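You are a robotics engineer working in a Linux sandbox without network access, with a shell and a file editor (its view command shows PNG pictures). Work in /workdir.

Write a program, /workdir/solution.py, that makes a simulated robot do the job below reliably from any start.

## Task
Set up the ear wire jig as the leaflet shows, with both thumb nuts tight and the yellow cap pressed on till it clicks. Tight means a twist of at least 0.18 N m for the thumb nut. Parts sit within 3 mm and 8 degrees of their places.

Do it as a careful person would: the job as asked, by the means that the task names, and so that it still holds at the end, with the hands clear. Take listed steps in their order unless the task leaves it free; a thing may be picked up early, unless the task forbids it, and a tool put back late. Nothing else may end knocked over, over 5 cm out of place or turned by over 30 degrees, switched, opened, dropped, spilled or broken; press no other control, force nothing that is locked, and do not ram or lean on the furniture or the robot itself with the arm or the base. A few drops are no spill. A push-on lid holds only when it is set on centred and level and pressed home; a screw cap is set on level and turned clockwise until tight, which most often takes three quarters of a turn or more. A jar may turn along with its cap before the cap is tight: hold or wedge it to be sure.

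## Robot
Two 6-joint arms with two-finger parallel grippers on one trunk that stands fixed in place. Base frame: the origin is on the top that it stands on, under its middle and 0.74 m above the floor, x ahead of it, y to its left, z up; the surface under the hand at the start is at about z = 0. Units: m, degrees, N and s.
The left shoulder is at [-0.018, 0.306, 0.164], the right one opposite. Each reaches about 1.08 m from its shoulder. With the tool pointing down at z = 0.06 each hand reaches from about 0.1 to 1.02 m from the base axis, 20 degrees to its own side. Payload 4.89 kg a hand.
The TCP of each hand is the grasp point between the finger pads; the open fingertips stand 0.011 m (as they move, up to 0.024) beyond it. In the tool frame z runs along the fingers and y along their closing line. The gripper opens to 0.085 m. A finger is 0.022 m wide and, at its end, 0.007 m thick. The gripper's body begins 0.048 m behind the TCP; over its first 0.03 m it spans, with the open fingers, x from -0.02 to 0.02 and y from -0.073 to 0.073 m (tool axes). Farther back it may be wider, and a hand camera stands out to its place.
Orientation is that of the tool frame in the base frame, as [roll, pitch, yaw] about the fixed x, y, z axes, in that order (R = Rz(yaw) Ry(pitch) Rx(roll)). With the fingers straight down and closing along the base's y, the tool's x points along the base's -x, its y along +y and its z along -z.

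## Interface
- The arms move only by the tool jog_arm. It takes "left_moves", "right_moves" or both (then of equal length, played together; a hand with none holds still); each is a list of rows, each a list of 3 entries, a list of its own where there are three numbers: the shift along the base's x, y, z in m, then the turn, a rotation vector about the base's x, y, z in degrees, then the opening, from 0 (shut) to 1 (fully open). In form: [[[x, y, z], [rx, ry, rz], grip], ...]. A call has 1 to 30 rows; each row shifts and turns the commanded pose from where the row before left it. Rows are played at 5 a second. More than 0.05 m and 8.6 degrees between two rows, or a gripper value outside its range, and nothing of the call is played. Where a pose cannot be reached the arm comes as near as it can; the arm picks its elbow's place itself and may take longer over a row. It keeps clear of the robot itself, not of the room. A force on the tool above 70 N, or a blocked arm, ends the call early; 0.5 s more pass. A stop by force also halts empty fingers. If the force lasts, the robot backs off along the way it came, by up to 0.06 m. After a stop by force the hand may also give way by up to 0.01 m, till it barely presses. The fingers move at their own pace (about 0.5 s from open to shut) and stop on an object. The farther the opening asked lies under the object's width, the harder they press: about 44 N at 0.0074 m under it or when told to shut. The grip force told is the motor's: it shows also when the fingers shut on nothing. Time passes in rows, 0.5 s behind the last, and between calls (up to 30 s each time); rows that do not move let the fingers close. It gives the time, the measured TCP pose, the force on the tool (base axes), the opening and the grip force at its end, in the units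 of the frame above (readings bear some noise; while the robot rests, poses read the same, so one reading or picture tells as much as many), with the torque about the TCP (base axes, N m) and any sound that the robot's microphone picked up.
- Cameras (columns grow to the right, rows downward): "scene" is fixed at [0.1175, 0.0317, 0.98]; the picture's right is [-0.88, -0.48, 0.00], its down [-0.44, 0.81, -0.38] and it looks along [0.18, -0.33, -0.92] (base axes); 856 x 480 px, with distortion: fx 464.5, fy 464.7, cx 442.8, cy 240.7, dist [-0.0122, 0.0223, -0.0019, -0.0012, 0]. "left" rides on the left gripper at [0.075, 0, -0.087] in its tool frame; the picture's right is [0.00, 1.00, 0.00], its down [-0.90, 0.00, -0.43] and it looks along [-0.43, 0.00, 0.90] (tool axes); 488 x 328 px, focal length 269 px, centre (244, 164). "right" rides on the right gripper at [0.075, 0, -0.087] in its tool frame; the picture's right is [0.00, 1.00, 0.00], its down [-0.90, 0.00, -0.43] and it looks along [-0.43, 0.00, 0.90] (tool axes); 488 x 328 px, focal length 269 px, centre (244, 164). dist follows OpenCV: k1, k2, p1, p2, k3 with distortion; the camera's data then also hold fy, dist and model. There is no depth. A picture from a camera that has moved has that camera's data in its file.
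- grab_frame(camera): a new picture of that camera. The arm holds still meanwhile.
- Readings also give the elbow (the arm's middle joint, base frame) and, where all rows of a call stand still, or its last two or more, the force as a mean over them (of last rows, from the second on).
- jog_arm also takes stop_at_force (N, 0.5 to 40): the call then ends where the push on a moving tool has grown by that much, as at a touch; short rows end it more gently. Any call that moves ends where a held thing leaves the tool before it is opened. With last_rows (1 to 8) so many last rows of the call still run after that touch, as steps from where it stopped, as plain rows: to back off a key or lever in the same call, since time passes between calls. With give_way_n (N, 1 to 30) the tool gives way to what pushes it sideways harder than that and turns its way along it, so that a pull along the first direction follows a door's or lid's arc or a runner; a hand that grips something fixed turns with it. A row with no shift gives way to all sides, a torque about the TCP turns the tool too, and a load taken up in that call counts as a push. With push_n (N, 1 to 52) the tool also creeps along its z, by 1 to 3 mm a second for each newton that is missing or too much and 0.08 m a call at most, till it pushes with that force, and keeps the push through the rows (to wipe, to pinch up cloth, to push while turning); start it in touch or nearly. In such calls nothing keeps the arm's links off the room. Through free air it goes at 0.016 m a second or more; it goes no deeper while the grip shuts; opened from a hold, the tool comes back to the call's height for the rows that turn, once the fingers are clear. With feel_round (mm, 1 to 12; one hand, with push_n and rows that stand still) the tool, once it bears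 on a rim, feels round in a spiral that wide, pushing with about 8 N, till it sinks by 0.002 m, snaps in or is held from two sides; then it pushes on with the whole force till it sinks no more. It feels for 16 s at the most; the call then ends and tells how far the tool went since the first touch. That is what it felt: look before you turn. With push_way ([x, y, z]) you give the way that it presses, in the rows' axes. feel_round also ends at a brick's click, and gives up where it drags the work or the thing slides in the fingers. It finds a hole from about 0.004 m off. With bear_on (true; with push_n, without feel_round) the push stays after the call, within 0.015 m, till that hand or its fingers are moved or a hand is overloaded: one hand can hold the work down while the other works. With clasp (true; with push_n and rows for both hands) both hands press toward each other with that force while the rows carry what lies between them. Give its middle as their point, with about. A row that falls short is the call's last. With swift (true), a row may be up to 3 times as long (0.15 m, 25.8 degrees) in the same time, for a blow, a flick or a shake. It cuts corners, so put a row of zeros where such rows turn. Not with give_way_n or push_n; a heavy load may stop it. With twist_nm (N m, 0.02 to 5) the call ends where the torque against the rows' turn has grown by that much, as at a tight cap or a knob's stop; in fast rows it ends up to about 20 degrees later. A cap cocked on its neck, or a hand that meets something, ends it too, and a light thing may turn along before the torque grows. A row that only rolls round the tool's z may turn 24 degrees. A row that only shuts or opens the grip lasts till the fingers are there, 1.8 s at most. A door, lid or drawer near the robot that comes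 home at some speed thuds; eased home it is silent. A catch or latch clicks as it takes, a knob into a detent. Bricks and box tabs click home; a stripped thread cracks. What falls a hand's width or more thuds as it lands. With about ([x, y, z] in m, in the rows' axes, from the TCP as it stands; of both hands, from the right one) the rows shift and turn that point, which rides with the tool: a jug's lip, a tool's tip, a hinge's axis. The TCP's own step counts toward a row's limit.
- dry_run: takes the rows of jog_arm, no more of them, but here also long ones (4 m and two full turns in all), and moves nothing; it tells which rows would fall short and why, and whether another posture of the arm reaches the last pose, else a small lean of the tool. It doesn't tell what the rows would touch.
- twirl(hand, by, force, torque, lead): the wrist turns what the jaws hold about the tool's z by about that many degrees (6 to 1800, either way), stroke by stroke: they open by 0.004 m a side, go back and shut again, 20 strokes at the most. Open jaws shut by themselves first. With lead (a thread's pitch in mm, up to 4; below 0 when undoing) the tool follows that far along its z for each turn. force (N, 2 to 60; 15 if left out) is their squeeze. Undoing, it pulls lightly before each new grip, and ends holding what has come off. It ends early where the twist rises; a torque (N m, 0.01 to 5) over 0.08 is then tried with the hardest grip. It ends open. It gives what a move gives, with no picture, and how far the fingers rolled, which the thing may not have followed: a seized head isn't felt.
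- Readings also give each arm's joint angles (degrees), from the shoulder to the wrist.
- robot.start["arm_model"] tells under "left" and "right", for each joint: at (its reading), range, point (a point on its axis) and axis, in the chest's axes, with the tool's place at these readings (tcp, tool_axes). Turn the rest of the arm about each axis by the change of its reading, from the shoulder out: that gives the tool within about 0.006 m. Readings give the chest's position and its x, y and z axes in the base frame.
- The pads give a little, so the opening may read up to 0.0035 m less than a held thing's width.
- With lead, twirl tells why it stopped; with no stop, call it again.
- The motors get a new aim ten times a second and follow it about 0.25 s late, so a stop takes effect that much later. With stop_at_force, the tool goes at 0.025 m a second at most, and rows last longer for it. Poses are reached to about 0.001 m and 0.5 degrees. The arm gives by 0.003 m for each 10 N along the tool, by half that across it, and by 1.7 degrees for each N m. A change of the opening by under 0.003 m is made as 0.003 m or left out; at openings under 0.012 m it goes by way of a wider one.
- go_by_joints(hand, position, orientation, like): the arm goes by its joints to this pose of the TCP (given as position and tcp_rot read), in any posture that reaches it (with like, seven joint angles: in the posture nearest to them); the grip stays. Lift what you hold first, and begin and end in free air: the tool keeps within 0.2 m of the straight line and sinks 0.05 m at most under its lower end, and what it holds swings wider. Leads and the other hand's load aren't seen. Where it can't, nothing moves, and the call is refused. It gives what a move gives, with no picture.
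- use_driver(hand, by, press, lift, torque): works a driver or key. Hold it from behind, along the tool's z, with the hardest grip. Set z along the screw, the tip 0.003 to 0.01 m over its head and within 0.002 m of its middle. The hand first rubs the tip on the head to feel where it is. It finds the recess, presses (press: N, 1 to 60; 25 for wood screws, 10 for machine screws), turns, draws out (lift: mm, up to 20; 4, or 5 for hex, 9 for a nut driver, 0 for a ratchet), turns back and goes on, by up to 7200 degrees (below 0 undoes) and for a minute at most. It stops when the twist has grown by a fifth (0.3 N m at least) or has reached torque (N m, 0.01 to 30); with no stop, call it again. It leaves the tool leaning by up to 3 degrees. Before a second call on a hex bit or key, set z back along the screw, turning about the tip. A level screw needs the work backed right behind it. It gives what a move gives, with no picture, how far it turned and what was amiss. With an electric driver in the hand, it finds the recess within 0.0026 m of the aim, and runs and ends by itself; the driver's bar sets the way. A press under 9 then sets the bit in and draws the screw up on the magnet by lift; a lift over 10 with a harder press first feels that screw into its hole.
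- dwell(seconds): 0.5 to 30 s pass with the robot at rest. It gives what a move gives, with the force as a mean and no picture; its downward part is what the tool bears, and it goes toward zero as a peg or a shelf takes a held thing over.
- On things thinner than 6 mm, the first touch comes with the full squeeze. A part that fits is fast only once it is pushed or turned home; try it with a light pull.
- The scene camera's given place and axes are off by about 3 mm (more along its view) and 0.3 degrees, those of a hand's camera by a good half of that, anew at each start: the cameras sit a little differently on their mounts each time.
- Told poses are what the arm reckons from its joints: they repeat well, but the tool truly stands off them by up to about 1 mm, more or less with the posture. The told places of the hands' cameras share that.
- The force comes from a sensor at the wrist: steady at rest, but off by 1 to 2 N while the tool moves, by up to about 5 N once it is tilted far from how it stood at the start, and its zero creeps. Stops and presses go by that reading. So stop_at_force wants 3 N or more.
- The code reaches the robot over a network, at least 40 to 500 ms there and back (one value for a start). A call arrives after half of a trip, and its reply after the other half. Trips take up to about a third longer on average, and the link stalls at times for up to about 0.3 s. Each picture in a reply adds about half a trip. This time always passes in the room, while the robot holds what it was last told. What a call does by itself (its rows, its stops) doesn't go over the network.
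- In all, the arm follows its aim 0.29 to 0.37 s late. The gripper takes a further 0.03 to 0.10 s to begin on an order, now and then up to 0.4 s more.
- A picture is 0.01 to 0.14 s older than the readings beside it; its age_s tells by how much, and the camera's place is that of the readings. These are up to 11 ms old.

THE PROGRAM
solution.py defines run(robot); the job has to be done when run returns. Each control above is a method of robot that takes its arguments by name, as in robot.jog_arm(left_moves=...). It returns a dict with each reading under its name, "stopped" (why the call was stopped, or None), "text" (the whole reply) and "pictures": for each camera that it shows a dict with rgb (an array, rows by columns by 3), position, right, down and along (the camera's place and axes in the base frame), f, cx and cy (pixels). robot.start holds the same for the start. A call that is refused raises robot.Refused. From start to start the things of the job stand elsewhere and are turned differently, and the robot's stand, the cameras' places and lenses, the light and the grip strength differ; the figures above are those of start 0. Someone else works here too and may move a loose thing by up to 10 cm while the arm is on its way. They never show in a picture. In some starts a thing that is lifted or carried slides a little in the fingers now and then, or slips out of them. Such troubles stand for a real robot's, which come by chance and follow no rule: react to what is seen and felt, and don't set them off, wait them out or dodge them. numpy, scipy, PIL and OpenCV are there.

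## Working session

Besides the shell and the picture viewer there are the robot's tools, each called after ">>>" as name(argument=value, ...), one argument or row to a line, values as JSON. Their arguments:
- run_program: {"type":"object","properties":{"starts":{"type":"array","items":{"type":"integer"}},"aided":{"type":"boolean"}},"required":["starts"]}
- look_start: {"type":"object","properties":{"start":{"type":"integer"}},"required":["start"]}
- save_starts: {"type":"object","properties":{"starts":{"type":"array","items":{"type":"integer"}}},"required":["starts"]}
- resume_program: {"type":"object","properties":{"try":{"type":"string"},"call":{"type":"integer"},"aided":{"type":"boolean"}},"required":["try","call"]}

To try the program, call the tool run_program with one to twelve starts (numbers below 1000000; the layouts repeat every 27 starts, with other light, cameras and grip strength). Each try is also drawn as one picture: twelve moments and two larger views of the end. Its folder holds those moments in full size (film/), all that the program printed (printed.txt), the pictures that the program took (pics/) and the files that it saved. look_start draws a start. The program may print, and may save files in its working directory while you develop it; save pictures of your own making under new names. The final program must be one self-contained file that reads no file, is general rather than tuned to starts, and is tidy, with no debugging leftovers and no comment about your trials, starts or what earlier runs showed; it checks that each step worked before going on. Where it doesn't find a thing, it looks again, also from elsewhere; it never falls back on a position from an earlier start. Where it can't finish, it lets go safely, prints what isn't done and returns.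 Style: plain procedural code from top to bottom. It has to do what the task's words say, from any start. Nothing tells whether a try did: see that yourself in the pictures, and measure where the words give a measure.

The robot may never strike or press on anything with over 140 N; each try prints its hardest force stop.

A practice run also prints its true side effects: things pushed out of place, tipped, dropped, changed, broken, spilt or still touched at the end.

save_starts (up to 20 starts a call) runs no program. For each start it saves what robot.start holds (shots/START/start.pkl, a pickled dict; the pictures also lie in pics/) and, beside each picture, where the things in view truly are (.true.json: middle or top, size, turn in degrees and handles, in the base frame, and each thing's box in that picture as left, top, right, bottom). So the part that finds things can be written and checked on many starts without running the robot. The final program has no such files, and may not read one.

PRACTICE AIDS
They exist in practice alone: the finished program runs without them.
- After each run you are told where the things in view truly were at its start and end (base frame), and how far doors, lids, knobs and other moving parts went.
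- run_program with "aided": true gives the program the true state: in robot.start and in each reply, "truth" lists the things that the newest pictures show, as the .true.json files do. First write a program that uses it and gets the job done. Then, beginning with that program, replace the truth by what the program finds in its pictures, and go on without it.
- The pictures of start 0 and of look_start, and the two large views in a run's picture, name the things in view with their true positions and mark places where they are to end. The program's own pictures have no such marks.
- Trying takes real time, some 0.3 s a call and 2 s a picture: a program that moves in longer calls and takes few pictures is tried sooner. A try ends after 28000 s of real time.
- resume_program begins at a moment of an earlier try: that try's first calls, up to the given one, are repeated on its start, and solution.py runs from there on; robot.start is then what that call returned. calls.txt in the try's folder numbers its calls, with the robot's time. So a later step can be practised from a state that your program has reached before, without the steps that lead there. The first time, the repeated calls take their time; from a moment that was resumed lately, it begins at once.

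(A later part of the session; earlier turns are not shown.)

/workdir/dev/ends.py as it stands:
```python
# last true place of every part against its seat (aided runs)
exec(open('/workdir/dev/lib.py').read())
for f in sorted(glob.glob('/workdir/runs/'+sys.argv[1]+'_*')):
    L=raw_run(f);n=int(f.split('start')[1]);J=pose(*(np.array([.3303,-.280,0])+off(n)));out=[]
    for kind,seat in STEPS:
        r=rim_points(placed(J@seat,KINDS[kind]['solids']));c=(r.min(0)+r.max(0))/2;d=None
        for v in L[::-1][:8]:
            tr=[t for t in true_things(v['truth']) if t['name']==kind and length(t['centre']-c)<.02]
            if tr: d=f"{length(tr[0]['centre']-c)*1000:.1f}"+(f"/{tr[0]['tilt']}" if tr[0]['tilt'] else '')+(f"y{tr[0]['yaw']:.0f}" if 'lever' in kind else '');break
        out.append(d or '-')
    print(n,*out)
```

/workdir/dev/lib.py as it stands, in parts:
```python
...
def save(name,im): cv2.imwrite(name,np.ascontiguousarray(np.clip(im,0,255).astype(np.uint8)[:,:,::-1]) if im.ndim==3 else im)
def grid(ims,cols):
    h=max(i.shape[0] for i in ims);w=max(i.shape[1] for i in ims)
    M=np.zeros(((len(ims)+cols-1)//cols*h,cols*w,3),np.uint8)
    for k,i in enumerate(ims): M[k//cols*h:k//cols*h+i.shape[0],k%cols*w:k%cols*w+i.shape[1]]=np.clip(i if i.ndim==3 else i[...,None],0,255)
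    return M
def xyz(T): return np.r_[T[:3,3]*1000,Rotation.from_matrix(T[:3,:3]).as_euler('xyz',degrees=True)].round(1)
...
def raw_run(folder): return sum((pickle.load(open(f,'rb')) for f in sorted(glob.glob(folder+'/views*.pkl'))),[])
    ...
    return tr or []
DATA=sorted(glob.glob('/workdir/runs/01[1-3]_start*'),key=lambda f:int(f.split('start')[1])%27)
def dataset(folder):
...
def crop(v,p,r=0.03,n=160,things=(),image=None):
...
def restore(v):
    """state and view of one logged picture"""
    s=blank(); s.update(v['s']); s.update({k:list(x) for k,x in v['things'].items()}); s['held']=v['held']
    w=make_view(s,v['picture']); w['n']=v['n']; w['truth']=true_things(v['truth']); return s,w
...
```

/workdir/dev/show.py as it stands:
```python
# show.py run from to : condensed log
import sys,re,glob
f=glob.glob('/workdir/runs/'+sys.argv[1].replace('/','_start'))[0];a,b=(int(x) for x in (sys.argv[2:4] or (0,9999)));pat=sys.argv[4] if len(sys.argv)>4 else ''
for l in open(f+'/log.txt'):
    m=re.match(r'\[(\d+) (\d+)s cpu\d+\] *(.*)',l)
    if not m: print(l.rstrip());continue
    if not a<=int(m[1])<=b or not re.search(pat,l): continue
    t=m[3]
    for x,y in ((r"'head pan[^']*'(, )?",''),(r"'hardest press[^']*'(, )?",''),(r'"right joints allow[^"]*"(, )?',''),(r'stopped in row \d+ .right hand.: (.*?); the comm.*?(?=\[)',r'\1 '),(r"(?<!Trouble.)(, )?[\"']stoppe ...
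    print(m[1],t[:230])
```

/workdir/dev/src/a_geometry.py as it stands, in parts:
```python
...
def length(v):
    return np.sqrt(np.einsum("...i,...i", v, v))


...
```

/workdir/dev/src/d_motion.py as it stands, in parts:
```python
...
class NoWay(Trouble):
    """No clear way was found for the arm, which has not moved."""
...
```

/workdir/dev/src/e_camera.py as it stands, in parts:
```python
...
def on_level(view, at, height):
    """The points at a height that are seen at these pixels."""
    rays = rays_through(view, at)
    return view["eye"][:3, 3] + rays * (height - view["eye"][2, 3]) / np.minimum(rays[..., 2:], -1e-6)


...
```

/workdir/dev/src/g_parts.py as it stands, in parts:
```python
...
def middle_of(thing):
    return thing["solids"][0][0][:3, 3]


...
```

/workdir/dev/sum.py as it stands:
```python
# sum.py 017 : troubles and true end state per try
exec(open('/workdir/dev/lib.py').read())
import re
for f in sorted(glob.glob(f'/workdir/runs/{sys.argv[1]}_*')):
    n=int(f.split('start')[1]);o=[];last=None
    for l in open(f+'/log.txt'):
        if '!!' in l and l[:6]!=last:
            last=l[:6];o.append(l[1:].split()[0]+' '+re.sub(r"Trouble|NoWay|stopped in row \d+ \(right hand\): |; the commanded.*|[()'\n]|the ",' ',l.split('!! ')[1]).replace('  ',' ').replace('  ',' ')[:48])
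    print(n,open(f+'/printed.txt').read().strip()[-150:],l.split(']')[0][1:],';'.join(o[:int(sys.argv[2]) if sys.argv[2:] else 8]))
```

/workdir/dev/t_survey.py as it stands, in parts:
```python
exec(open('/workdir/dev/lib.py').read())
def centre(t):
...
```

>>> run_program(
  starts=[163,165,166,167,168,169,171,173],
  aided=true,
)

```text
start 163: the program ran to its end; ended at 3102 s after 1245 calls; force stops 0; side effects: none; picture: runs/024_start163/film.png
truly, at the start (base frame, m): large former middle [0.288, -0.473, 0.017], turned 175.0 degrees; small former middle [0.255, -0.608, 0.017], turned 121.0 degrees; stop peg middle [0.41, -0.548, 0.017], turned -63.0 degrees; stop peg middle [0.341, -0.469, 0.006], turned 0.0 degrees; stop peg middle [0.544, -0.591, 0.017], turned 135.0 degrees; wire guide middle [0.314, -0.12, 0.006], turned 79.0 degrees; bending lever middle [0.433, -0.374, 0.013], turned -85.0 degrees; nylon roller middle [0.487, -0.094, 0.007], turned -156.0 degrees; thumb nut middle [0.47, -0.197, 0.008], turned 164.0 degrees; thumb nut middle [0.44, -0.15, 0.008], turned -178.0 degrees; leaflet middle [0.619, -0.316, 0.133], turned -88.0 degrees; ladybird eye middle [0.491, 0.056, 0.007], turned 90.0 degrees; ladybird eye middle [0.491, 0.106, 0.007], turned 90.0 degrees; ladybird head middle [0.427, 0.075, 0.006], turned -90.0 degrees; ladybird spot middle [0.491, 0.158, 0.007], turned 90.0 degrees; right wing case middle [0.312, 0.087, 0.006], turned -90.0 degrees
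truly, at the end (base frame, m): large former middle [0.305, -0.363, 0.023], turned -80.0 degrees; small former middle [0.338, -0.33, 0.023], turned 61.0 degrees; stop peg middle [0.304, -0.296, 0.023], turned -18.0 degrees; stop peg middle [0.304, -0.398, 0.023], turned 56.0 degrees; stop peg middle [0.338, -0.397, 0.023], turned 149.0 degrees; wire guide middle [0.317, -0.248, 0.026], turned 90.0 degrees; bending lever middle [0.377, -0.373, 0.033], turned -91.0 degrees; nylon roller middle [0.377, -0.342, 0.039], turned 111.0 degrees; thumb nut middle [0.283, -0.248, 0.039], turned 138.0 degrees; thumb nut middle [0.351, -0.248, 0.039], turned 151.0 degrees; pivot cap middle [0.377, -0.296, 0.04], turned -135.0 degrees; leaflet middle [0.63, 0.38, 0.133], turned -90.0 degrees; leaf plaque middle [0.373, 0.38, 0.018], turned -90.0 degrees
The jig is set up.

start 165: the program ran to its end; ended at 6249 s after 2527 calls; force stops 0; side effects: none; picture: runs/024_start165/film.png
truly, at the start (base frame, m): large former middle [0.369, -0.417, 0.017], turned -120.0 degrees; small former middle [0.206, -0.629, 0.017], turned 97.0 degrees; stop peg middle [0.264, -0.42, 0.017], turned 18.0 degrees; stop peg middle [0.478, -0.205, 0.017], turned -34.0 degrees; stop peg middle [0.224, -0.421, 0.017], turned -157.0 degrees; wire guide middle [0.176, -0.289, 0.006], turned 103.0 degrees; bending lever middle [0.453, -0.488, 0.013], turned -103.0 degrees; nylon roller middle [0.438, -0.245, 0.007], turned -116.0 degrees; thumb nut middle [0.263, -0.068, 0.008], turned 179.0 degrees; thumb nut middle [0.297, 0.043, 0.008], turned 91.0 degrees; pivot cap middle [0.272, -0.118, 0.008], turned -107.0 degrees; leaflet middle [0.613, -0.227, 0.133], turned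 -91.0 degrees; ladybird head middle [0.427, 0.125, 0.006], turned -90.0 degrees; ladybird eye middle [0.491, 0.106, 0.007], turned 90.0 degrees; right wing case middle [0.312, 0.137, 0.006], turned -90.0 degrees; ladybird eye middle [0.491, 0.156, 0.007], turned 90.0 degrees
truly, at the end (base frame, m): large former middle [0.25, -0.019, 0.017], turned 90.0 degrees; stop peg middle [0.264, -0.42, 0.017], turned 18.0 degrees; stop peg middle [0.478, -0.205, 0.017], turned -34.0 degrees; stop peg middle [0.224, -0.421, 0.017], turned -157.0 degrees; wire guide middle [0.317, -0.198, 0.026], turned 90.0 degrees; bending lever middle [0.377, -0.322, 0.033], turned -90.0 degrees; nylon roller middle [0.378, -0.291, 0.039], turned -115.0 degrees; thumb nut middle [0.283, -0.198, 0.039], turned 131.0 degrees; thumb nut middle [0.351, -0.198, 0.039], turned 65.0 degrees; pivot cap middle [0.377, -0.246, 0.04], turned 105.0 degrees; leaflet middle [0.63, 0.43, 0.133], turned -90.0 degrees; leaf plaque middle [0.373, 0.43, 0.018], turned -90.0 degrees; ladybird feeler middle [0.456, 0.602, 0.005], turned 0.0 degrees; leaflet middle [0.614, -0.226, 0.133], turned -91.0 degrees; ladybird leg middle [0.444, 0.661, 0.005], turned 0.0 degrees
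Stopped, as the small former cannot be got at.  Not fitted: small former, large former, stop peg, stop peg, stop peg.

start 166: the program ran to its end; ended at 3074 s after 1499 calls; force stops 0; side effects: none; picture: runs/024_start166/film.png
truly, at the start (base frame, m): large former middle [0.097, -0.696, 0.017], turned -119.0 degrees; small former middle [0.463, -0.468, 0.017], turned -93.0 degrees; stop peg middle [0.368, -0.719, 0.006], turned 0.0 degrees; stop peg middle [0.121, -0.879, 0.017], turned -100.0 degrees; stop peg middle [0.43, -0.583, 0.006], turned 89.0 degrees; wire guide middle [0.327, -0.359, 0.006], turned -138.0 degrees; bending lever middle [0.163, -0.594, 0.013], turned -88.0 degrees; nylon roller middle [0.48, -0.558, 0.007], turned 76.0 degrees; thumb nut middle [0.219, -0.281, 0.008], turned -149.0 degrees; pivot cap middle [0.196, -0.213, 0.008], turned -140.0 degrees; leaflet middle [0.63, 0.13, 0.133], turned -90.0 degrees; ladybird spot middle [0.491, -0.04, 0.007], turned 90.0 degrees; ladybird spot middle [0.491, -0.092, 0.007], turned 90.0 degrees; ladybird eye middle [0.491, -0.144, 0.007], turned 90.0 degrees; ladybird collar middle [0.427, -0.07, 0.006], turned -90.0 degrees; ladybird eye middle [0.491, -0.194, 0.007], turned 90.0 degrees
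truly, at the end (base frame, m): large former middle [0.304, -0.613, 0.023], turned -57.0 degrees; small former middle [0.338, -0.58, 0.023], turned -96.0 degrees; stop peg middle [0.304, -0.648, 0.023], turned 56.0 degrees; stop peg middle [0.304, -0.546, 0.023], turned 124.0 degrees; stop peg middle [0.339, -0.648, 0.023], turned 48.0 degrees; wire guide middle [0.317, -0.498, 0.026], turned -90.0 degrees; bending lever middle [0.378, -0.622, 0.033], turned -89.0 degrees; nylon roller middle [0.378, -0.591, 0.039], turned 108.0 degrees; thumb nut middle [0.283, -0.498, 0.039], turned 165.0 degrees; thumb nut middle [0.351, -0.498, 0.039], turned 179.0 degrees; pivot cap middle [0.377, -0.546, 0.04], turned -151.0 degrees; right wing case middle [0.312, -0.163, 0.006], turned -90.0 degrees; ladybird head middle [0.427, -0.175, 0.006], turned -90.0 degrees; left wing case middle [0.312, -0.067, 0.006], turned -90.0 degrees; ladybird eye middle [0.491, -0.194, 0.007], turned 90.0 degrees; ladybird eye middle [0.491, -0.144, 0.007], turned 90.0 degrees
The jig is set up.

start 167: the program ran to its end; ended at 4386 s after 1729 calls; force stops 0; side effects: none; picture: runs/024_start167/film.png
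truly, at the start (base frame, m): large former middle [0.308, -0.433, 0.017], turned -99.0 degrees; small former middle [0.444, -0.458, 0.017], turned 153.0 degrees; stop peg middle [0.488, -0.214, 0.017], turned -1.0 degrees; stop peg middle [0.193, -0.624, 0.017], turned -30.0 degrees; stop peg middle [0.547, -0.484, 0.017], turned 169.0 degrees; wire guide middle [0.194, 0.035, 0.006], turned 127.0 degrees; bending lever middle [0.139, -0.27, 0.013], turned -76.0 degrees; nylon roller middle [0.304, -0.059, 0.007], turned 129.0 degrees; thumb nut middle [0.48, -0.171, 0.008], turned 77.0 degrees; thumb nut middle [0.246, -0.091, 0.008], turned -145.0 degrees; pivot cap middle [0.233, -0.269, 0.008], turned -137.0 degrees; leaflet middle [0.63, -0.234, 0.133], turned -89.0 degrees; ladybird eye middle [0.491, 0.106, 0.007], turned 90.0 degrees; ladybird head middle [0.427, 0.125, 0.006], turned -90.0 degrees; ladybird eye middle [0.491, 0.156, 0.007], turned 90.0 degrees; right wing case middle [0.312, 0.137, 0.006], turned -90.0 degrees
truly, at the end (base frame, m): large former middle [0.304, -0.314, 0.023], turned -145.0 degrees; small former middle [0.338, -0.28, 0.023], turned -177.0 degrees; stop peg middle [0.304, -0.246, 0.023], turned 0.0 degrees; stop peg middle [0.338, -0.348, 0.023], turned 121.0 degrees; wire guide middle [0.317, -0.198, 0.026], turned 90.0 degrees; bending lever middle [0.377, -0.323, 0.033], turned -90.0 degrees; nylon roller middle [0.378, -0.291, 0.039], turned 22.0 degrees; thumb nut middle [0.351, -0.198, 0.039], turned 113.0 degrees; thumb nut middle [0.283, -0.198, 0.039], turned -171.0 degrees; pivot cap middle [0.377, -0.246, 0.04], turned 150.0 degrees; leaflet middle [0.63, 0.43, 0.133], turned -90.0 degrees; leaf plaque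 middle [0.373, 0.43, 0.018], turned -90.0 degrees
The jig is set up.

start 168: the program ran to its end; ended at 4803 s after 1916 calls; force stops 0; side effects: none; picture: runs/024_start168/film.png
truly, at the start (base frame, m): large former middle [0.463, -0.476, 0.017], turned 22.0 degrees; small former middle [0.486, -0.416, 0.017], turned -22.0 degrees; stop peg middle [0.42, -0.416, 0.017], turned 157.0 degrees; stop peg middle [0.307, -0.621, 0.017], turned 164.0 degrees; stop peg middle [0.239, -0.364, 0.017], turned -59.0 degrees; wire guide middle [0.35, 0.023, 0.006], turned -90.0 degrees; bending lever middle [0.452, -0.28, 0.013], turned 116.0 degrees; nylon roller middle [0.267, -0.057, 0.007], turned -100.0 degrees; thumb nut middle [0.116, -0.001, 0.008], turned 60.0 degrees; thumb nut middle [0.194, 0.087, 0.008], turned -1.0 degrees; pivot cap middle [0.472, -0.082, 0.008], turned 19.0 degrees; ladybird eye middle [0.491, 0.106, 0.007], turned 90.0 degrees; ladybird head middle [0.427, 0.125, 0.006], turned -90.0 degrees; ladybird eye middle [0.491, 0.156, 0.007], turned 90.0 degrees; leaflet middle [0.621, -0.276, 0.133], turned -89.0 degrees; right wing case middle [0.312, 0.137, 0.006], turned -90.0 degrees
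truly, at the end (base frame, m): large former middle [0.304, -0.314, 0.023], turned -31.0 degrees; small former middle [0.338, -0.28, 0.037], turned 145.0 degrees; stop peg middle [0.338, -0.348, 0.023], turned 142.0 degrees; stop peg middle [0.304, -0.246, 0.023], turned 90.0 degrees; stop peg middle [0.304, -0.348, 0.023], turned 1.0 degrees; wire guide middle [0.317, -0.197, 0.026], turned -90.0 degrees; bending lever middle [0.377, -0.322, 0.033], turned -90.0 degrees; nylon roller middle [0.378, -0.291, 0.039], turned 167.0 degrees; thumb nut middle [0.351, -0.198, 0.039], turned -7.0 degrees; thumb nut middle [0.283, -0.198, 0.039], turned -65.0 degrees; pivot cap middle [0.377, -0.246, 0.04], turned -1.0 degrees; leaflet middle [0.63, 0.43, 0.133], turned -90.0 degrees; leaflet middle [0.621, -0.276, 0.133], turned -89.0 degrees
solution.py:1823: UserWarning: Gimbal lock detected. Setting third angle to zero since it is not possible to uniquely determine all angles.
  return {k:_short(x) for k,x in v.items() if k not in('solids','views')}
The jig is set up.

start 169: the program ran to its end; ended at 19653 s after 8170 calls; force stops 0; side effects: none; picture: runs/024_start169/film.png
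truly, at the start (base frame, m): large former middle [0.228, -0.447, 0.017], turned -60.0 degrees; small former middle [0.213, -0.632, 0.017], turned 116.0 degrees; stop peg middle [0.201, -0.317, 0.017], turned -144.0 degrees; stop peg middle [0.388, -0.61, 0.017], turned 150.0 degrees; stop peg middle [0.434, -0.411, 0.017], turned -132.0 degrees; wire guide middle [0.353, -0.003, 0.006], turned -15.0 degrees; bending lever middle [0.451, -0.281, 0.013], turned -90.0 degrees; thumb nut middle [0.168, -0.233, 0.008], turned -82.0 degrees; thumb nut middle [0.364, -0.132, 0.008], turned 2.0 degrees; leaflet middle [0.59, -0.297, 0.133], turned -92.0 degrees; ladybird eye middle [0.491, 0.106, 0.007], turned 90.0 degrees; ladybird head middle [0.427, 0.125, 0.006], turned -90.0 degrees; ladybird eye middle [0.491, 0.156, 0.007], turned 90.0 degrees; right wing case middle [0.312, 0.137, 0.006], turned -90.0 degrees; ladybird spot middle [0.491, 0.208, 0.007], turned 90.0 degrees; ladybird collar middle [0.426, 0.23, 0.006], turned -90.0 degrees
truly, at the end (base frame, m): large former middle [0.304, -0.314, 0.023], turned -105.0 degrees; small former middle [0.338, -0.28, 0.023], turned -139.0 degrees; stop peg middle [0.304, -0.348, 0.023], turned -37.0 degrees; stop peg middle [0.304, -0.246, 0.023], turned -150.0 degrees; stop peg middle [0.362, -0.266, 0.026], turned 24.0 degrees; wire guide middle [0.317, -0.198, 0.026], turned -89.0 degrees; bending lever middle [0.378, -0.322, 0.033], turned -90.0 degrees; nylon roller middle [0.377, -0.291, 0.039], turned -135.0 degrees; thumb nut middle [0.351, -0.198, 0.039], turned -122.0 degrees; thumb nut middle [0.283, -0.198, 0.039], turned 176.0 degrees; pivot cap middle [0.377, -0.246, 0.04], turned -175.0 degrees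; leaflet middle [0.63, 0.43, 0.133], turned -90.0 degrees; leaflet middle [0.59, -0.297, 0.133], turned -92.0 degrees
Stopped, as no stop peg was found.  Not fitted: stop peg.

start 171: the program ran to its end; ended at 1545 s after 756 calls; force stops 0; side effects: none; picture: runs/024_start171/film.png
truly, at the start (base frame, m): large former middle [0.418, -0.577, 0.017], turned -77.0 degrees; small former middle [0.354, -0.938, 0.017], turned -173.0 degrees; stop peg middle [0.14, -0.71, 0.017], turned 156.0 degrees; stop peg middle [0.478, -0.703, 0.017], turned 168.0 degrees; stop peg middle [0.21, -0.865, 0.017], turned -25.0 degrees; wire guide middle [0.143, -0.621, 0.006], turned -5.0 degrees; bending lever middle [0.258, -0.419, 0.013], turned -165.0 degrees; nylon roller middle [0.229, -0.554, 0.007], turned -179.0 degrees; thumb nut middle [0.263, -0.263, 0.008], turned -144.0 degrees; thumb nut middle [0.449, -0.471, 0.008], turned -47.0 degrees; pivot cap middle [0.193, -0.307, 0.008], turned 74.0 degrees; ladybird spot middle [0.491, -0.092, 0.007], turned 90.0 degrees; ladybird eye middle [0.491, -0.144, 0.007], turned 90.0 degrees; ladybird spot middle [0.491, -0.04, 0.007], turned 90.0 degrees; ladybird eye middle [0.491, -0.194, 0.007], turned 90.0 degrees; ladybird collar middle [0.427, -0.07, 0.006], turned -90.0 degrees
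truly, at the end (base frame, m): large former middle [0.304, -0.614, 0.023], turned -93.0 degrees; small former middle [0.338, -0.58, 0.023], turned 112.0 degrees; stop peg middle [0.305, -0.546, 0.023], turned -159.0 degrees; stop peg middle [0.338, -0.648, 0.023], turned 153.0 degrees; stop peg middle [0.304, -0.648, 0.023], turned -80.0 degrees; wire guide middle [0.318, -0.498, 0.026], turned 90.0 degrees; bending lever middle [0.378, -0.623, 0.033], turned -90.0 degrees; nylon roller middle [0.378, -0.592, 0.039], turned -82.0 degrees; thumb nut middle [0.283, -0.498, 0.039], turned 154.0 degrees; thumb nut middle [0.351, -0.498, 0.039], turned -71.0 degrees; pivot cap middle [0.377, -0.546, 0.04], turned 89.0 degrees; right wing case middle [0.312, -0.163, 0.006], turned -90.0 degrees; ladybird head middle [0.427, -0.175, 0.006], turned -90.0 degrees; left wing case middle [0.312, -0.067, 0.006], turned -90.0 degrees; ladybird eye middle [0.491, -0.194, 0.007], turned 90.0 degrees
The jig is set up.

start 173: the program ran to its end; ended at 2020 s after 949 calls; force stops 0; side effects: none; picture: runs/024_start173/film.png
truly, at the start (base frame, m): large former middle [0.471, -0.761, 0.017], turned 175.0 degrees; small former middle [0.344, -0.309, 0.017], turned -86.0 degrees; stop peg middle [0.233, -0.683, 0.017], turned 24.0 degrees; stop peg middle [0.407, -0.643, 0.017], turned -102.0 degrees; stop peg middle [0.17, -0.625, 0.017], turned 99.0 degrees; wire guide middle [0.163, -0.525, 0.006], turned -158.0 degrees; bending lever middle [0.225, -0.275, 0.013], turned 178.0 degrees; nylon roller middle [0.259, -0.208, 0.007], turned 98.0 degrees; thumb nut middle [0.226, -0.323, 0.008], turned 141.0 degrees; thumb nut middle [0.383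, -0.137, 0.008], turned 62.0 degrees; pivot cap middle [0.396, -0.296, 0.008], turned 86.0 degrees; ladybird eye middle [0.491, -0.044, 0.007], turned 90.0 degrees; ladybird eye middle [0.491, -0.094, 0.007], turned 90.0 degrees; ladybird spot middle [0.491, 0.008, 0.007], turned 90.0 degrees; ladybird spot middle [0.491, 0.06, 0.007], turned 90.0 degrees; ladybird head middle [0.427, -0.075, 0.006], turned -90.0 degrees
truly, at the end (base frame, m): large former middle [0.304, -0.514, 0.023], turned 170.0 degrees; small former middle [0.338, -0.479, 0.023], turned -116.0 degrees; stop peg middle [0.304, -0.547, 0.023], turned 107.0 degrees; stop peg middle [0.304, -0.446, 0.023], turned -87.0 degrees; stop peg middle [0.338, -0.548, 0.023], turned 64.0 degrees; wire guide middle [0.317, -0.397, 0.026], turned -90.0 degrees; bending lever middle [0.377, -0.522, 0.033], turned -90.0 degrees; nylon roller middle [0.377, -0.491, 0.039], turned 38.0 degrees; thumb nut middle [0.283, -0.398, 0.039], turned 111.0 degrees; thumb nut middle [0.351, -0.398, 0.039], turned -58.0 degrees; pivot cap middle [0.377, -0.446, 0.04], turned 83.0 degrees; ladybird leg middle [0.444, 0.508, 0.005], turned 0.0 degrees; ladybird leg middle [0.444, 0.461, 0.005], turned 0.0 degrees; ladybird leg middle [0.334, 0.508, 0.005], turned 0.0 degrees; ladybird leg middle [0.334, 0.461, 0.005], turned 0.0 degrees; ladybird feeler middle [0.456, 0.402, 0.005], turned 0.0 degrees
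The jig is set up.
```

```bash
cd /workdir && export OMP_NUM_THREADS=1; python dev/sum.py 024 60 | sed 's/[0-9]* insert injected drop ;\?/D /g' | cut -c1-600; python dev/ends.py 024; F='find |INJECT|shove|clear_away|put_down|take .*None|!!'; c(){ sed 's/ -> None//; s/ \[\]//; s/find \[[a-z ]*\]  -> //; s/arr([0-9 ]*)//; s/\[view.*->//' | cut -c1-170; }; python dev/show.py 024/168 0 9999 'small former' | c | cut -c1-150 | tail -14
```

```text
163 The jig is set up. 1245 3101s cpu701 D D D D D 796 put_down there is no way to put large former dow;798 put_down there is no way to put large former dow;D 
165 Stopped, as the small former cannot be got at.  Not fitted: small former, large former, stop peg, stop peg, stop peg. 2527 6248s cpu2076 62 take  wire guide did not come along ;145 take  held thing left tool ;D D D 726 put_down there is no way to put pivot cap down ;728 put_down there is no way to put pivot cap down ;758 take  pivot cap is no longer where it was ;D 1125 shove  small former cannot be got at ;1144 shove  small former cannot be got at ;1282 shove  small former cannot be got at ;1472 shove  small former cannot be got at ;1722 shove  small former cannot be got at ;2008 find no 
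166 The jig is set up. 1499 3074s cpu728 D 249 put_down there is no way to put thumb nut down ;251 put_down there is no way to put thumb nut down ;286 put_down there is no way to put thumb nut down ;288 put_down there is no way to put thumb nut down ;328 put_down there is no way to put thumb nut down ;330 put_down there is no way to put thumb nut down ;370 put_down there is no way to put thumb nut down ;372 put_down there is no way to put thumb nut down ;D D D D D 898 take  small former is no longer where it was ;D D D 
167 The jig is set up. 1729 4386s cpu1788 D D D D D 1474 shove  stop peg cannot be got at 
168 ince it is not possible to uniquely determine all angles.
  return {k:_short(x) for k,x in v.items() if k not in('solids','views')}
The jig is set up. 1916 4803s cpu1540 D 158 put_down  held thing left tool ;D D 524 insert  held thing left tool ;D 1397 shove  nylon roller cannot be got at ;D D 
169 Stopped, as no stop peg was found.  Not fitted: stop peg. 8170 19653s cpu8174 D 230 take  fingers did not close on thumb nut ;D D D D 1246 shove  stop peg cannot be got at ;1732 shove  stop peg cannot be got at ;2342 shove  stop peg cannot be got at ;2587 take  stop peg is no longer where it was ;3047 find no stop peg was found ;3868 find no stop peg was found ;4386 find no stop peg was found ;5332 find no stop peg was found ;7015 find  arm fell short ;8167 find no stop peg was found 
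171 The jig is set up. 756 1545s cpu267 D D D 
173 The jig is set up. 949 2020s cpu472 D D D D 762 insert  held thing left tool 
163 0.3 0.6 0.6 1.0y-91 0.9 1.0 0.5 1.2 0.7 1.2 0.7
165 0.3 0.6 0.6 0.3y-90 0.9 0.7 - - - - -
166 0.3 0.6 0.6 0.7y-89 0.9 0.7 0.5 1.1 0.7 0.9 0.7
167 0.3 0.6 0.6 1.0y-90 0.9 0.7 0.5 0.4 0.7 0.7 1.4
168 1.0 0.6 0.6 0.3y-90 0.9 0.7 14.4/180 0.4 0.7 0.7 0.7
169 0.3 0.6 0.6 0.7y-90 0.9 0.3 0.5 0.4 0.7 - 0.7
171 0.7 0.6 0.6 1.2y-90 0.9 1.2/180 0.5 0.4 0.9 0.7 0.7
173 1.0 0.6 0.6 0.3y-90 0.9 0.3 1.1 0.4 0.7 0.7 1.2
1472 {small former [485.9 -415.7 -.1 -0 -0 -0] score: .7928}
1481 take [{small former [485.9 -415.7 -.1 -0 -0 -0] score: .7928} list50]  -> {cost: 1.7494 take: [485.9 -415.7 41.6 -180 0 180] put: [338 -279.6 47.
1483 INJECT drop small former [363.4 -295.5 105.8 -180 .3 -167.3]
1528 as_seated [small former [338 -279.6 6 0 0 .1]  {small former [338.1 -279.3 23.2 -2.3 .3 .1] score: .1345 height: .0172 aside: .001}
1535 as_seated [small former [338 -279.6 6 0 0 .1]  {small former [338.1 -279.7 21.4 .4 -1.6 .1] score: .0854 height: .0155 aside: .0004}
1637 {small former [295.5 -304.9 6.3 0 0 0] score: .7402}
1646 take [{small former [295.5 -304.9 6.3 0 0 0] score: .7402} list50]  -> {cost: 2.8035 take: [299.4 -305.9 49.6 180 -10 165] put: [340.9 -282.5 49.
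1663 as_seated [small former [338 -279.6 6 0 0 .1]  {small former [337.7 -280.2 6.6 -.2 .6 .1] score: .751 height: .0007 aside: .0005}
1663 do_step [small former [338 -279.6 6 0 0 .1]] 
1913 as_seated [small former [338 -279.6 6 0 0 .1]  {small former [337.5 -279.9 6.8 .4 1 .1] score: .7271 height: .0009 aside: .0004}
```

```bash
cd /workdir && export OMP_NUM_THREADS=1; python dev/show.py 024/166 238 256 | cut -c1-220; python dev/show.py 024/163 790 800 | cut -c1-220;  python dev/show.py 024/165 724 730 | cut -c1-220
```

```text
239 j 16  [.3745 -.3092 .1013] [180 9.1 -179.8] F [-.8 0 .7] w 0 20.1 
240 find [thumb nut]  -> {thumb nut [376.3 -308.7 15 -180 0 180] score: .7828}
243 j 19  [.3861 -.3441 .0653] [-179.9 -59.9 104.8] F [-.6 -.1 -.4] w .036 .2 
245 j 2  [.3803 -.3235 .0533] [-179.9 -59.9 104.8] F [.9 -.1 -.3] w .036 0 
246 j 9 {saf: 5} [.3805 -.3236 .0234] [-179.9 -59.9 104.8] F [.1 .1 -.5] w .036 .1 
246 feel_down [[380.2 -323.3 23.4 180 -60 105] 0 5]  -> 0
247 j 1  [.3805 -.3236 .0235] [-179.9 -59.9 104.8] F [0 .1 -.2] w .0241 24.7 
248 j 6 {saf: 30} [.3806 -.3233 .054] [-180 -59.9 104.8] F [.2 .6 -1] w .0241 25 
249 j 2  [.3864 -.345 .0663] [-180 -59.9 104.8] F [-.3 .3 -.3] w .0241 24.6 
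249 take [{thumb nut [376.3 -308.7 15 -180 0 180] score: .7828} list24]  -> {cost: 10.6392 take: [380.3 -323.5 23.4 180 -60 105] put: [459.3 -323.7 28 -180 30 -90] width: .0255 opening: .0355 goals: arr(24 4 4)}
249 !! put_down NoWay(there is no way to put the thumb nut down)
250 dwell 0 {seconds: 2} [.3863 -.3449 .0663] [-180 -59.9 104.8] F [-.3 .2 -.4] w .0241 25.4 
251 j 6  [.3913 -.3654 .1086] [-179.6 -60.2 105] F [.4 -.2 -1.4] w .0241 24.7 
251 !! put_down NoWay(there is no way to put the thumb nut down)
251 !! put_down NoWay(there is no way to put the thumb nut down)
253 j 7  [.4692 -.3457 .0659] [-179.6 -60.2 105] F [-.2 -.1 -.1] w .0241 24.3 
254 j 2  [.4632 -.3241 .0542] [-179.6 -60.2 105] F [-.8 0 0] w .0241 24.6 
255 j 19 {saf: 4} [.4636 -.3244 .0233] [-179.6 -60.3 105] F [-.6 .2 1.1] w .0241 24.9 TOUCH [
255 feel_down [[463.6 -324.6 23.5 -179.6 -60.2 105] .02 4]  -> -.0002
256 j 1  [.4637 -.3244 .0233] [-179.7 -60.3 105] F [-.4 .1 .1] w .0313 0 
790 j 16  [.2794 -.0703 .0667] [-179.7 -60 119.9] F [.1 -1.6 2.3] w .044 0 
792 j 2  [.2691 -.0517 .0546] [-179.6 -60 119.8] F [.2 -2 2.1] w .044 .1 
793 j 9 {saf: 5} [.2687 -.0519 .0236] [179.8 -60 120] F [-.2 -1.8 2.4] w .044 0 
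793 feel_down [[268.9 -51.7 24.3 180 -60 120] 0 5]  -> -.0007
794 j 1  [.2687 -.0519 .0237] [179.8 -60 120] F [-.2 -2 3] w .034 30.8 
795 j 7 {saf: 30} [.2685 -.0517 .0536] [179.8 -59.9 120] F [-.1 -1.7 .2] w .034 30.4 
796 j 2  [.2797 -.0704 .0662] [179.8 -59.9 120] F [.1 -1.5 .4] w .034 30.1 
796 take [{large former [261.1 -38.6 33.6 180 -0 180] score: .798} list50]  -> {cost: 8.2072 take: [268.5 -51.4 24.3 180 -60 120] put: [283.5 -64.2 31.4 180 30 -60] width: .034 opening: .044 goals: arr(24 4 4)}
796 !! put_down NoWay(there is no way to put the large former down)
797 dwell 0 {seconds: 2} [.2797 -.0703 .0661] [179.8 -59.9 120] F [.1 -1.5 .4] w .034 30  
798 j 6  [.2904 -.0896 .1088] [179.8 -59.9 120] F [.1 -1.8 .4] w .034 30.2 
798 !! put_down NoWay(there is no way to put the large former down)
798 !! put_down NoWay(there is no way to put the large former down)
800 j 5  [.2987 -.0909 .0663] [179.8 -59.9 120] F [.1 -2 .7] w .034 30.5 
724 j 1  [.3856 -.078 .0229] [179.6 -60.1 120.4] F [-1.9 -.6 -.2] w .0209 33.2 
725 j 7 {saf: 30} [.3857 -.0771 .0532] [179.5 -60.1 120.4] F [-2.3 .1 -1] w .0209 33 
726 j 2  [.3967 -.0963 .0658] [179.5 -60.1 120.4] F [-1.9 -.1 -.8] w .0209 33.1 
726 take [{pivot cap [376.6 -63 14.6 180 -0 180] score: .7506} list50]  -> {cost: 10.5754 take: [385.9 -79 22.6 -180 -60 120] put: [367.5 -72.2 29.1 180 30 -60] width: .022 opening: .032 goals: arr(24 4 4)}
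726 !! put_down NoWay(there is no way to put the pivot cap down)
727 dwell 0 {seconds: 2} [.3967 -.0963 .0657] [179.5 -60.1 120.4] F [-1.6 .1 -.7] w .0209 33.5  
728 j 6  [.4075 -.1155 .1076] [179.6 -60.1 120.4] F [-2.3 1 -1] w .0209 32.8 
728 !! put_down NoWay(there is no way to put the pivot cap down)
728 !! put_down NoWay(there is no way to put the pivot cap down)
730 j 6  [.3806 -.0948 .0651] [179.5 -60.1 120.4] F [-2.1 -.2 -1.1] w .0209 33.4 
```

```bash
cd /workdir && export OMP_NUM_THREADS=1; cat > dev/peek.py <<'E'
# peek.py RUN/START call kind ... : the last two views before a call, round the listed thing of that kind nearest to the view's middle
exec(open('/workdir/dev/lib.py').read())
ims=[];A=sys.argv[1:]
for r,n,kind in zip(A[::3],A[1::3],A[2::3]):
    L=raw_run('/workdir/runs/'+r.replace('/','_start'));i=max(k for k,v in enumerate(L) if v['n']<=int(n))
    for v in L[i-1:i+2]: v['picture']['rgb']=cv2.imdecode(v['picture']['rgb'],1)
    s,_=restore(L[i+1]);W=[restore(v)[1] for v in L[i-1:i+1]];c=on_level(W[1],W[1]['centre'],.02)
    T=sorted([t for t in s['loose'] if kind in t['kind']],key=lambda t:length(middle_of(t)-c))[:1]
    tr=[t for w in W for t in w['truth'] if kind in t['name']];p=middle_of(T[0]) if T else np.array(tr[0]['centre'])
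    print(r,n,[(xyz(t['pose']).tolist(),round(float(t['score']),2)) for t in T],'true',{(tuple(t['centre']),t['tilt']) for t in tr})
    ims+=[crop(W[0],p,.045,210),crop(W[1],p,.045,210,T)]
save('/workdir/dev/x.png',grid(ims,6))
E
python dev/peek.py 024/165 1125 small 024/167 1474 peg 024/168 1397 roller 024/169 1246 peg 024/169 1732 peg 024/168 1637 small
```

```text
024/165 1125 [([97.6, -352.2, 10.6, -176.1, 90.0, -67.8], 0.7)] true {((0.092, -0.336, 0.011), 90)}
024/167 1474 [([673.6, 62.7, 6.4, -1.4, 90.0, -16.0], 0.6)] true {((0.305, -0.347, 0.023), 0), ((0.304, -0.246, 0.023), 0)}
024/168 1397 [([549.7, -62.9, 9.9, 4.6, 90.0, 0.0], 0.62)] true {((0.346, -0.195, 0.054), 0)}
024/169 1246 [([368.7, -282.2, 26.1, 0.1, 90.0, 114.0], 0.67)] true {((0.362, -0.266, 0.026), 90), ((0.304, -0.246, 0.023), 0), ((0.304, -0.348, 0.023), 0)}
024/169 1732 [([491.1, 202.6, 0.0, -0.0, -0.0, 0.0], 0.48)] true {((0.362, -0.266, 0.026), 90), ((0.304, -0.246, 0.023), 0), ((0.304, -0.348, 0.023), 0)}
024/168 1637 [([295.5, -304.9, 6.3, 0.0, 0.0, 0.0], 0.74)] true {((0.296, -0.305, 0.037), 180)}
```

View /workdir/dev/x.png

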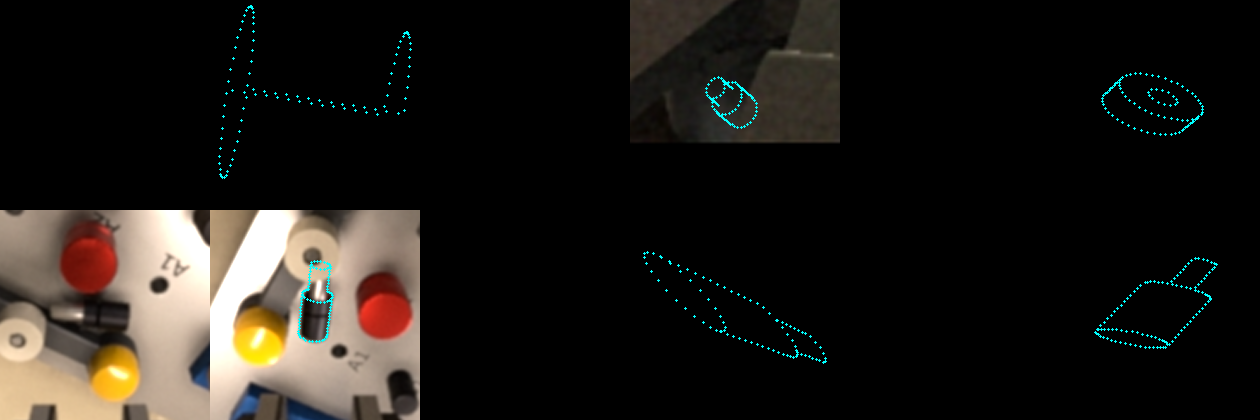

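```bash
cd /workdir && export OMP_NUM_THREADS=1; cat > dev/c.sh <<'E'
# c.sh RUN/START from to [regex]: one-line story
python /workdir/dev/show.py $1 $2 $3 "${4:-find |INJECT|shove|clear_away|put_down|survey|take .*None}" | sed 's/ -> None//; s/ \[\]//; s/find \[[a-z ]*\]  -> //; s/arr([0-9 ]*)//; s/\[view.*->//; s/\(take\|shove\) \[.*/\1/; s/score: //; s/\([0-9]\)\.[0-9]\b/\1/g; s/NoWay.*/NoWay/' | cut -c1-110 | paste -sd'|'
E
sh dev/c.sh 024/167 1000 1729; echo; sh dev/c.sh 024/168 900 1470; echo; sh dev/c.sh 024/169 1100 2600
```

```text
1005 survey |1017 {stop peg [215 -616 6 -4 90 -76] .711}|1017 take|1017 take|1017 take|1023 shove|1035 {stop peg [201 -620 6 -175 90 124] .7393}|1035 take|1035 take|1035 take|1041 shove|1047 {stop peg [194 -618 6 177 90 113] .7776}|1047 take|1047 take|1047 take|1053 shove|1150 {stop peg [338 -347 6 0 .3 137] .8932}|1218 INJECT shove stop peg [180 -619 6 -179 90 107]|1224 shove|1248 {stop peg [165 -621 6 -175 90 123] .7266}|1248 take|1248 take|1248 take|1254 shove|1382 survey |1474 {stop peg [153 -635 6 178 90 115] .76}|1474 take|1474 take|1474 take|1474 !! shove NoWay|1603 survey |1700 {stop peg [305 -347 6 -.2 .3 137] .894}

906 survey |1052 survey |1180 survey |1307 survey |1397 {nylon roller [549 -62 9 4 90 0] .6217}|1397 take|1397 take|1397 take|1397 !! shove NoWay|1440 {nylon roller [345 -194 46 .5 -.1 49] .8598}

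1192 survey |1234 survey |1246 {stop peg [368 -282 26 .1 90 114] .6738}|1246 take|1246 take|1246 take|1246 !! shove NoWay|1387 survey |1515 survey |1641 survey |1732 {stop peg [369 -282 26 .8 90 114] .6287}|1732 take|1732 take|1732 take|1732 !! shove NoWay|1863 survey |1990 survey |2118 survey |2246 survey |2342 {stop peg [368 -282 26 177 90 -69] .6369}|2342 take|2342 take|2342 take|2342 !! shove NoWay|2483 survey |2583 {stop peg [297 10 6 .7 90 25] .7217}
```

```bash
cd /workdir && wc -l dev/src/* && cat dev/build.py dev/ed.py
```

```text
run 021 (aided 103,110,111,149,151,152,153,156,159,160): 10/10 seated with the askew/clear_away code
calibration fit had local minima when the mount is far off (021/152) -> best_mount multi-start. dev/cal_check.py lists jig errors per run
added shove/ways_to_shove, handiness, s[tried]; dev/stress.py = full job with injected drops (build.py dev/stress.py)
run 023 (stress, aided 162,164,170,172,175,177,181,184): 6/8; 177 and 181 failed at dropped large former
far wall is at jig x=415 (fixed); relocate(); shove at two heights. Next: stress batch 024, then tidy + final unaided
run 024 (stress 163,165-169,171,173): 168 FALSE success (small former upside down on its hole), 167 third peg?, 165 small former unreachable, 169 peg between lever and former not found (searched 19000 s)
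  108 dev/src/a_geometry.py
   78 dev/src/b_drawings.py
  168 dev/src/c_robot.py
  150 dev/src/d_motion.py
  209 dev/src/e_camera.py
  118 dev/src/f_jig.py
  381 dev/src/g_parts.py
  178 dev/src/h_planning.py
  215 dev/src/i_handling.py
  173 dev/src/z_run.py
 1778 total
import glob,sys
# build.py final | dev | <extra run file>
mode=sys.argv[1]
src=''.join(open(f).read() for f in sorted(glob.glob('/workdir/dev/src/[a-z]*.py')))
if mode not in('final','dev'): src+='\n'+open(mode).read()
if mode!='final': src+='\nTRACE='+repr(open('/workdir/dev/trace.txt').read().split())+'\n'+open('/workdir/dev/debug.py').read()
compile(src,'solution.py','exec')
open('/workdir/solution.py','w').write(src.rstrip()+'\n')
print(len(src.splitlines()),'lines')
def sub(p,a,b):
    import glob
    p=glob.glob('/workdir/dev/src/'+p+'*')[0];t=open(p).read();assert t.count(a)==1,(p,a,t.count(a));open(p,'w').write(t.replace(a,b))
def between(p,a,b,new):
    import glob
    p=glob.glob('/workdir/dev/src/'+p+'*')[0];t=open(p).read();i=t.index(a);j=t.index(b,i+1) if b else len(t);open(p,'w').write(t[:i]+new+t[j:])
```

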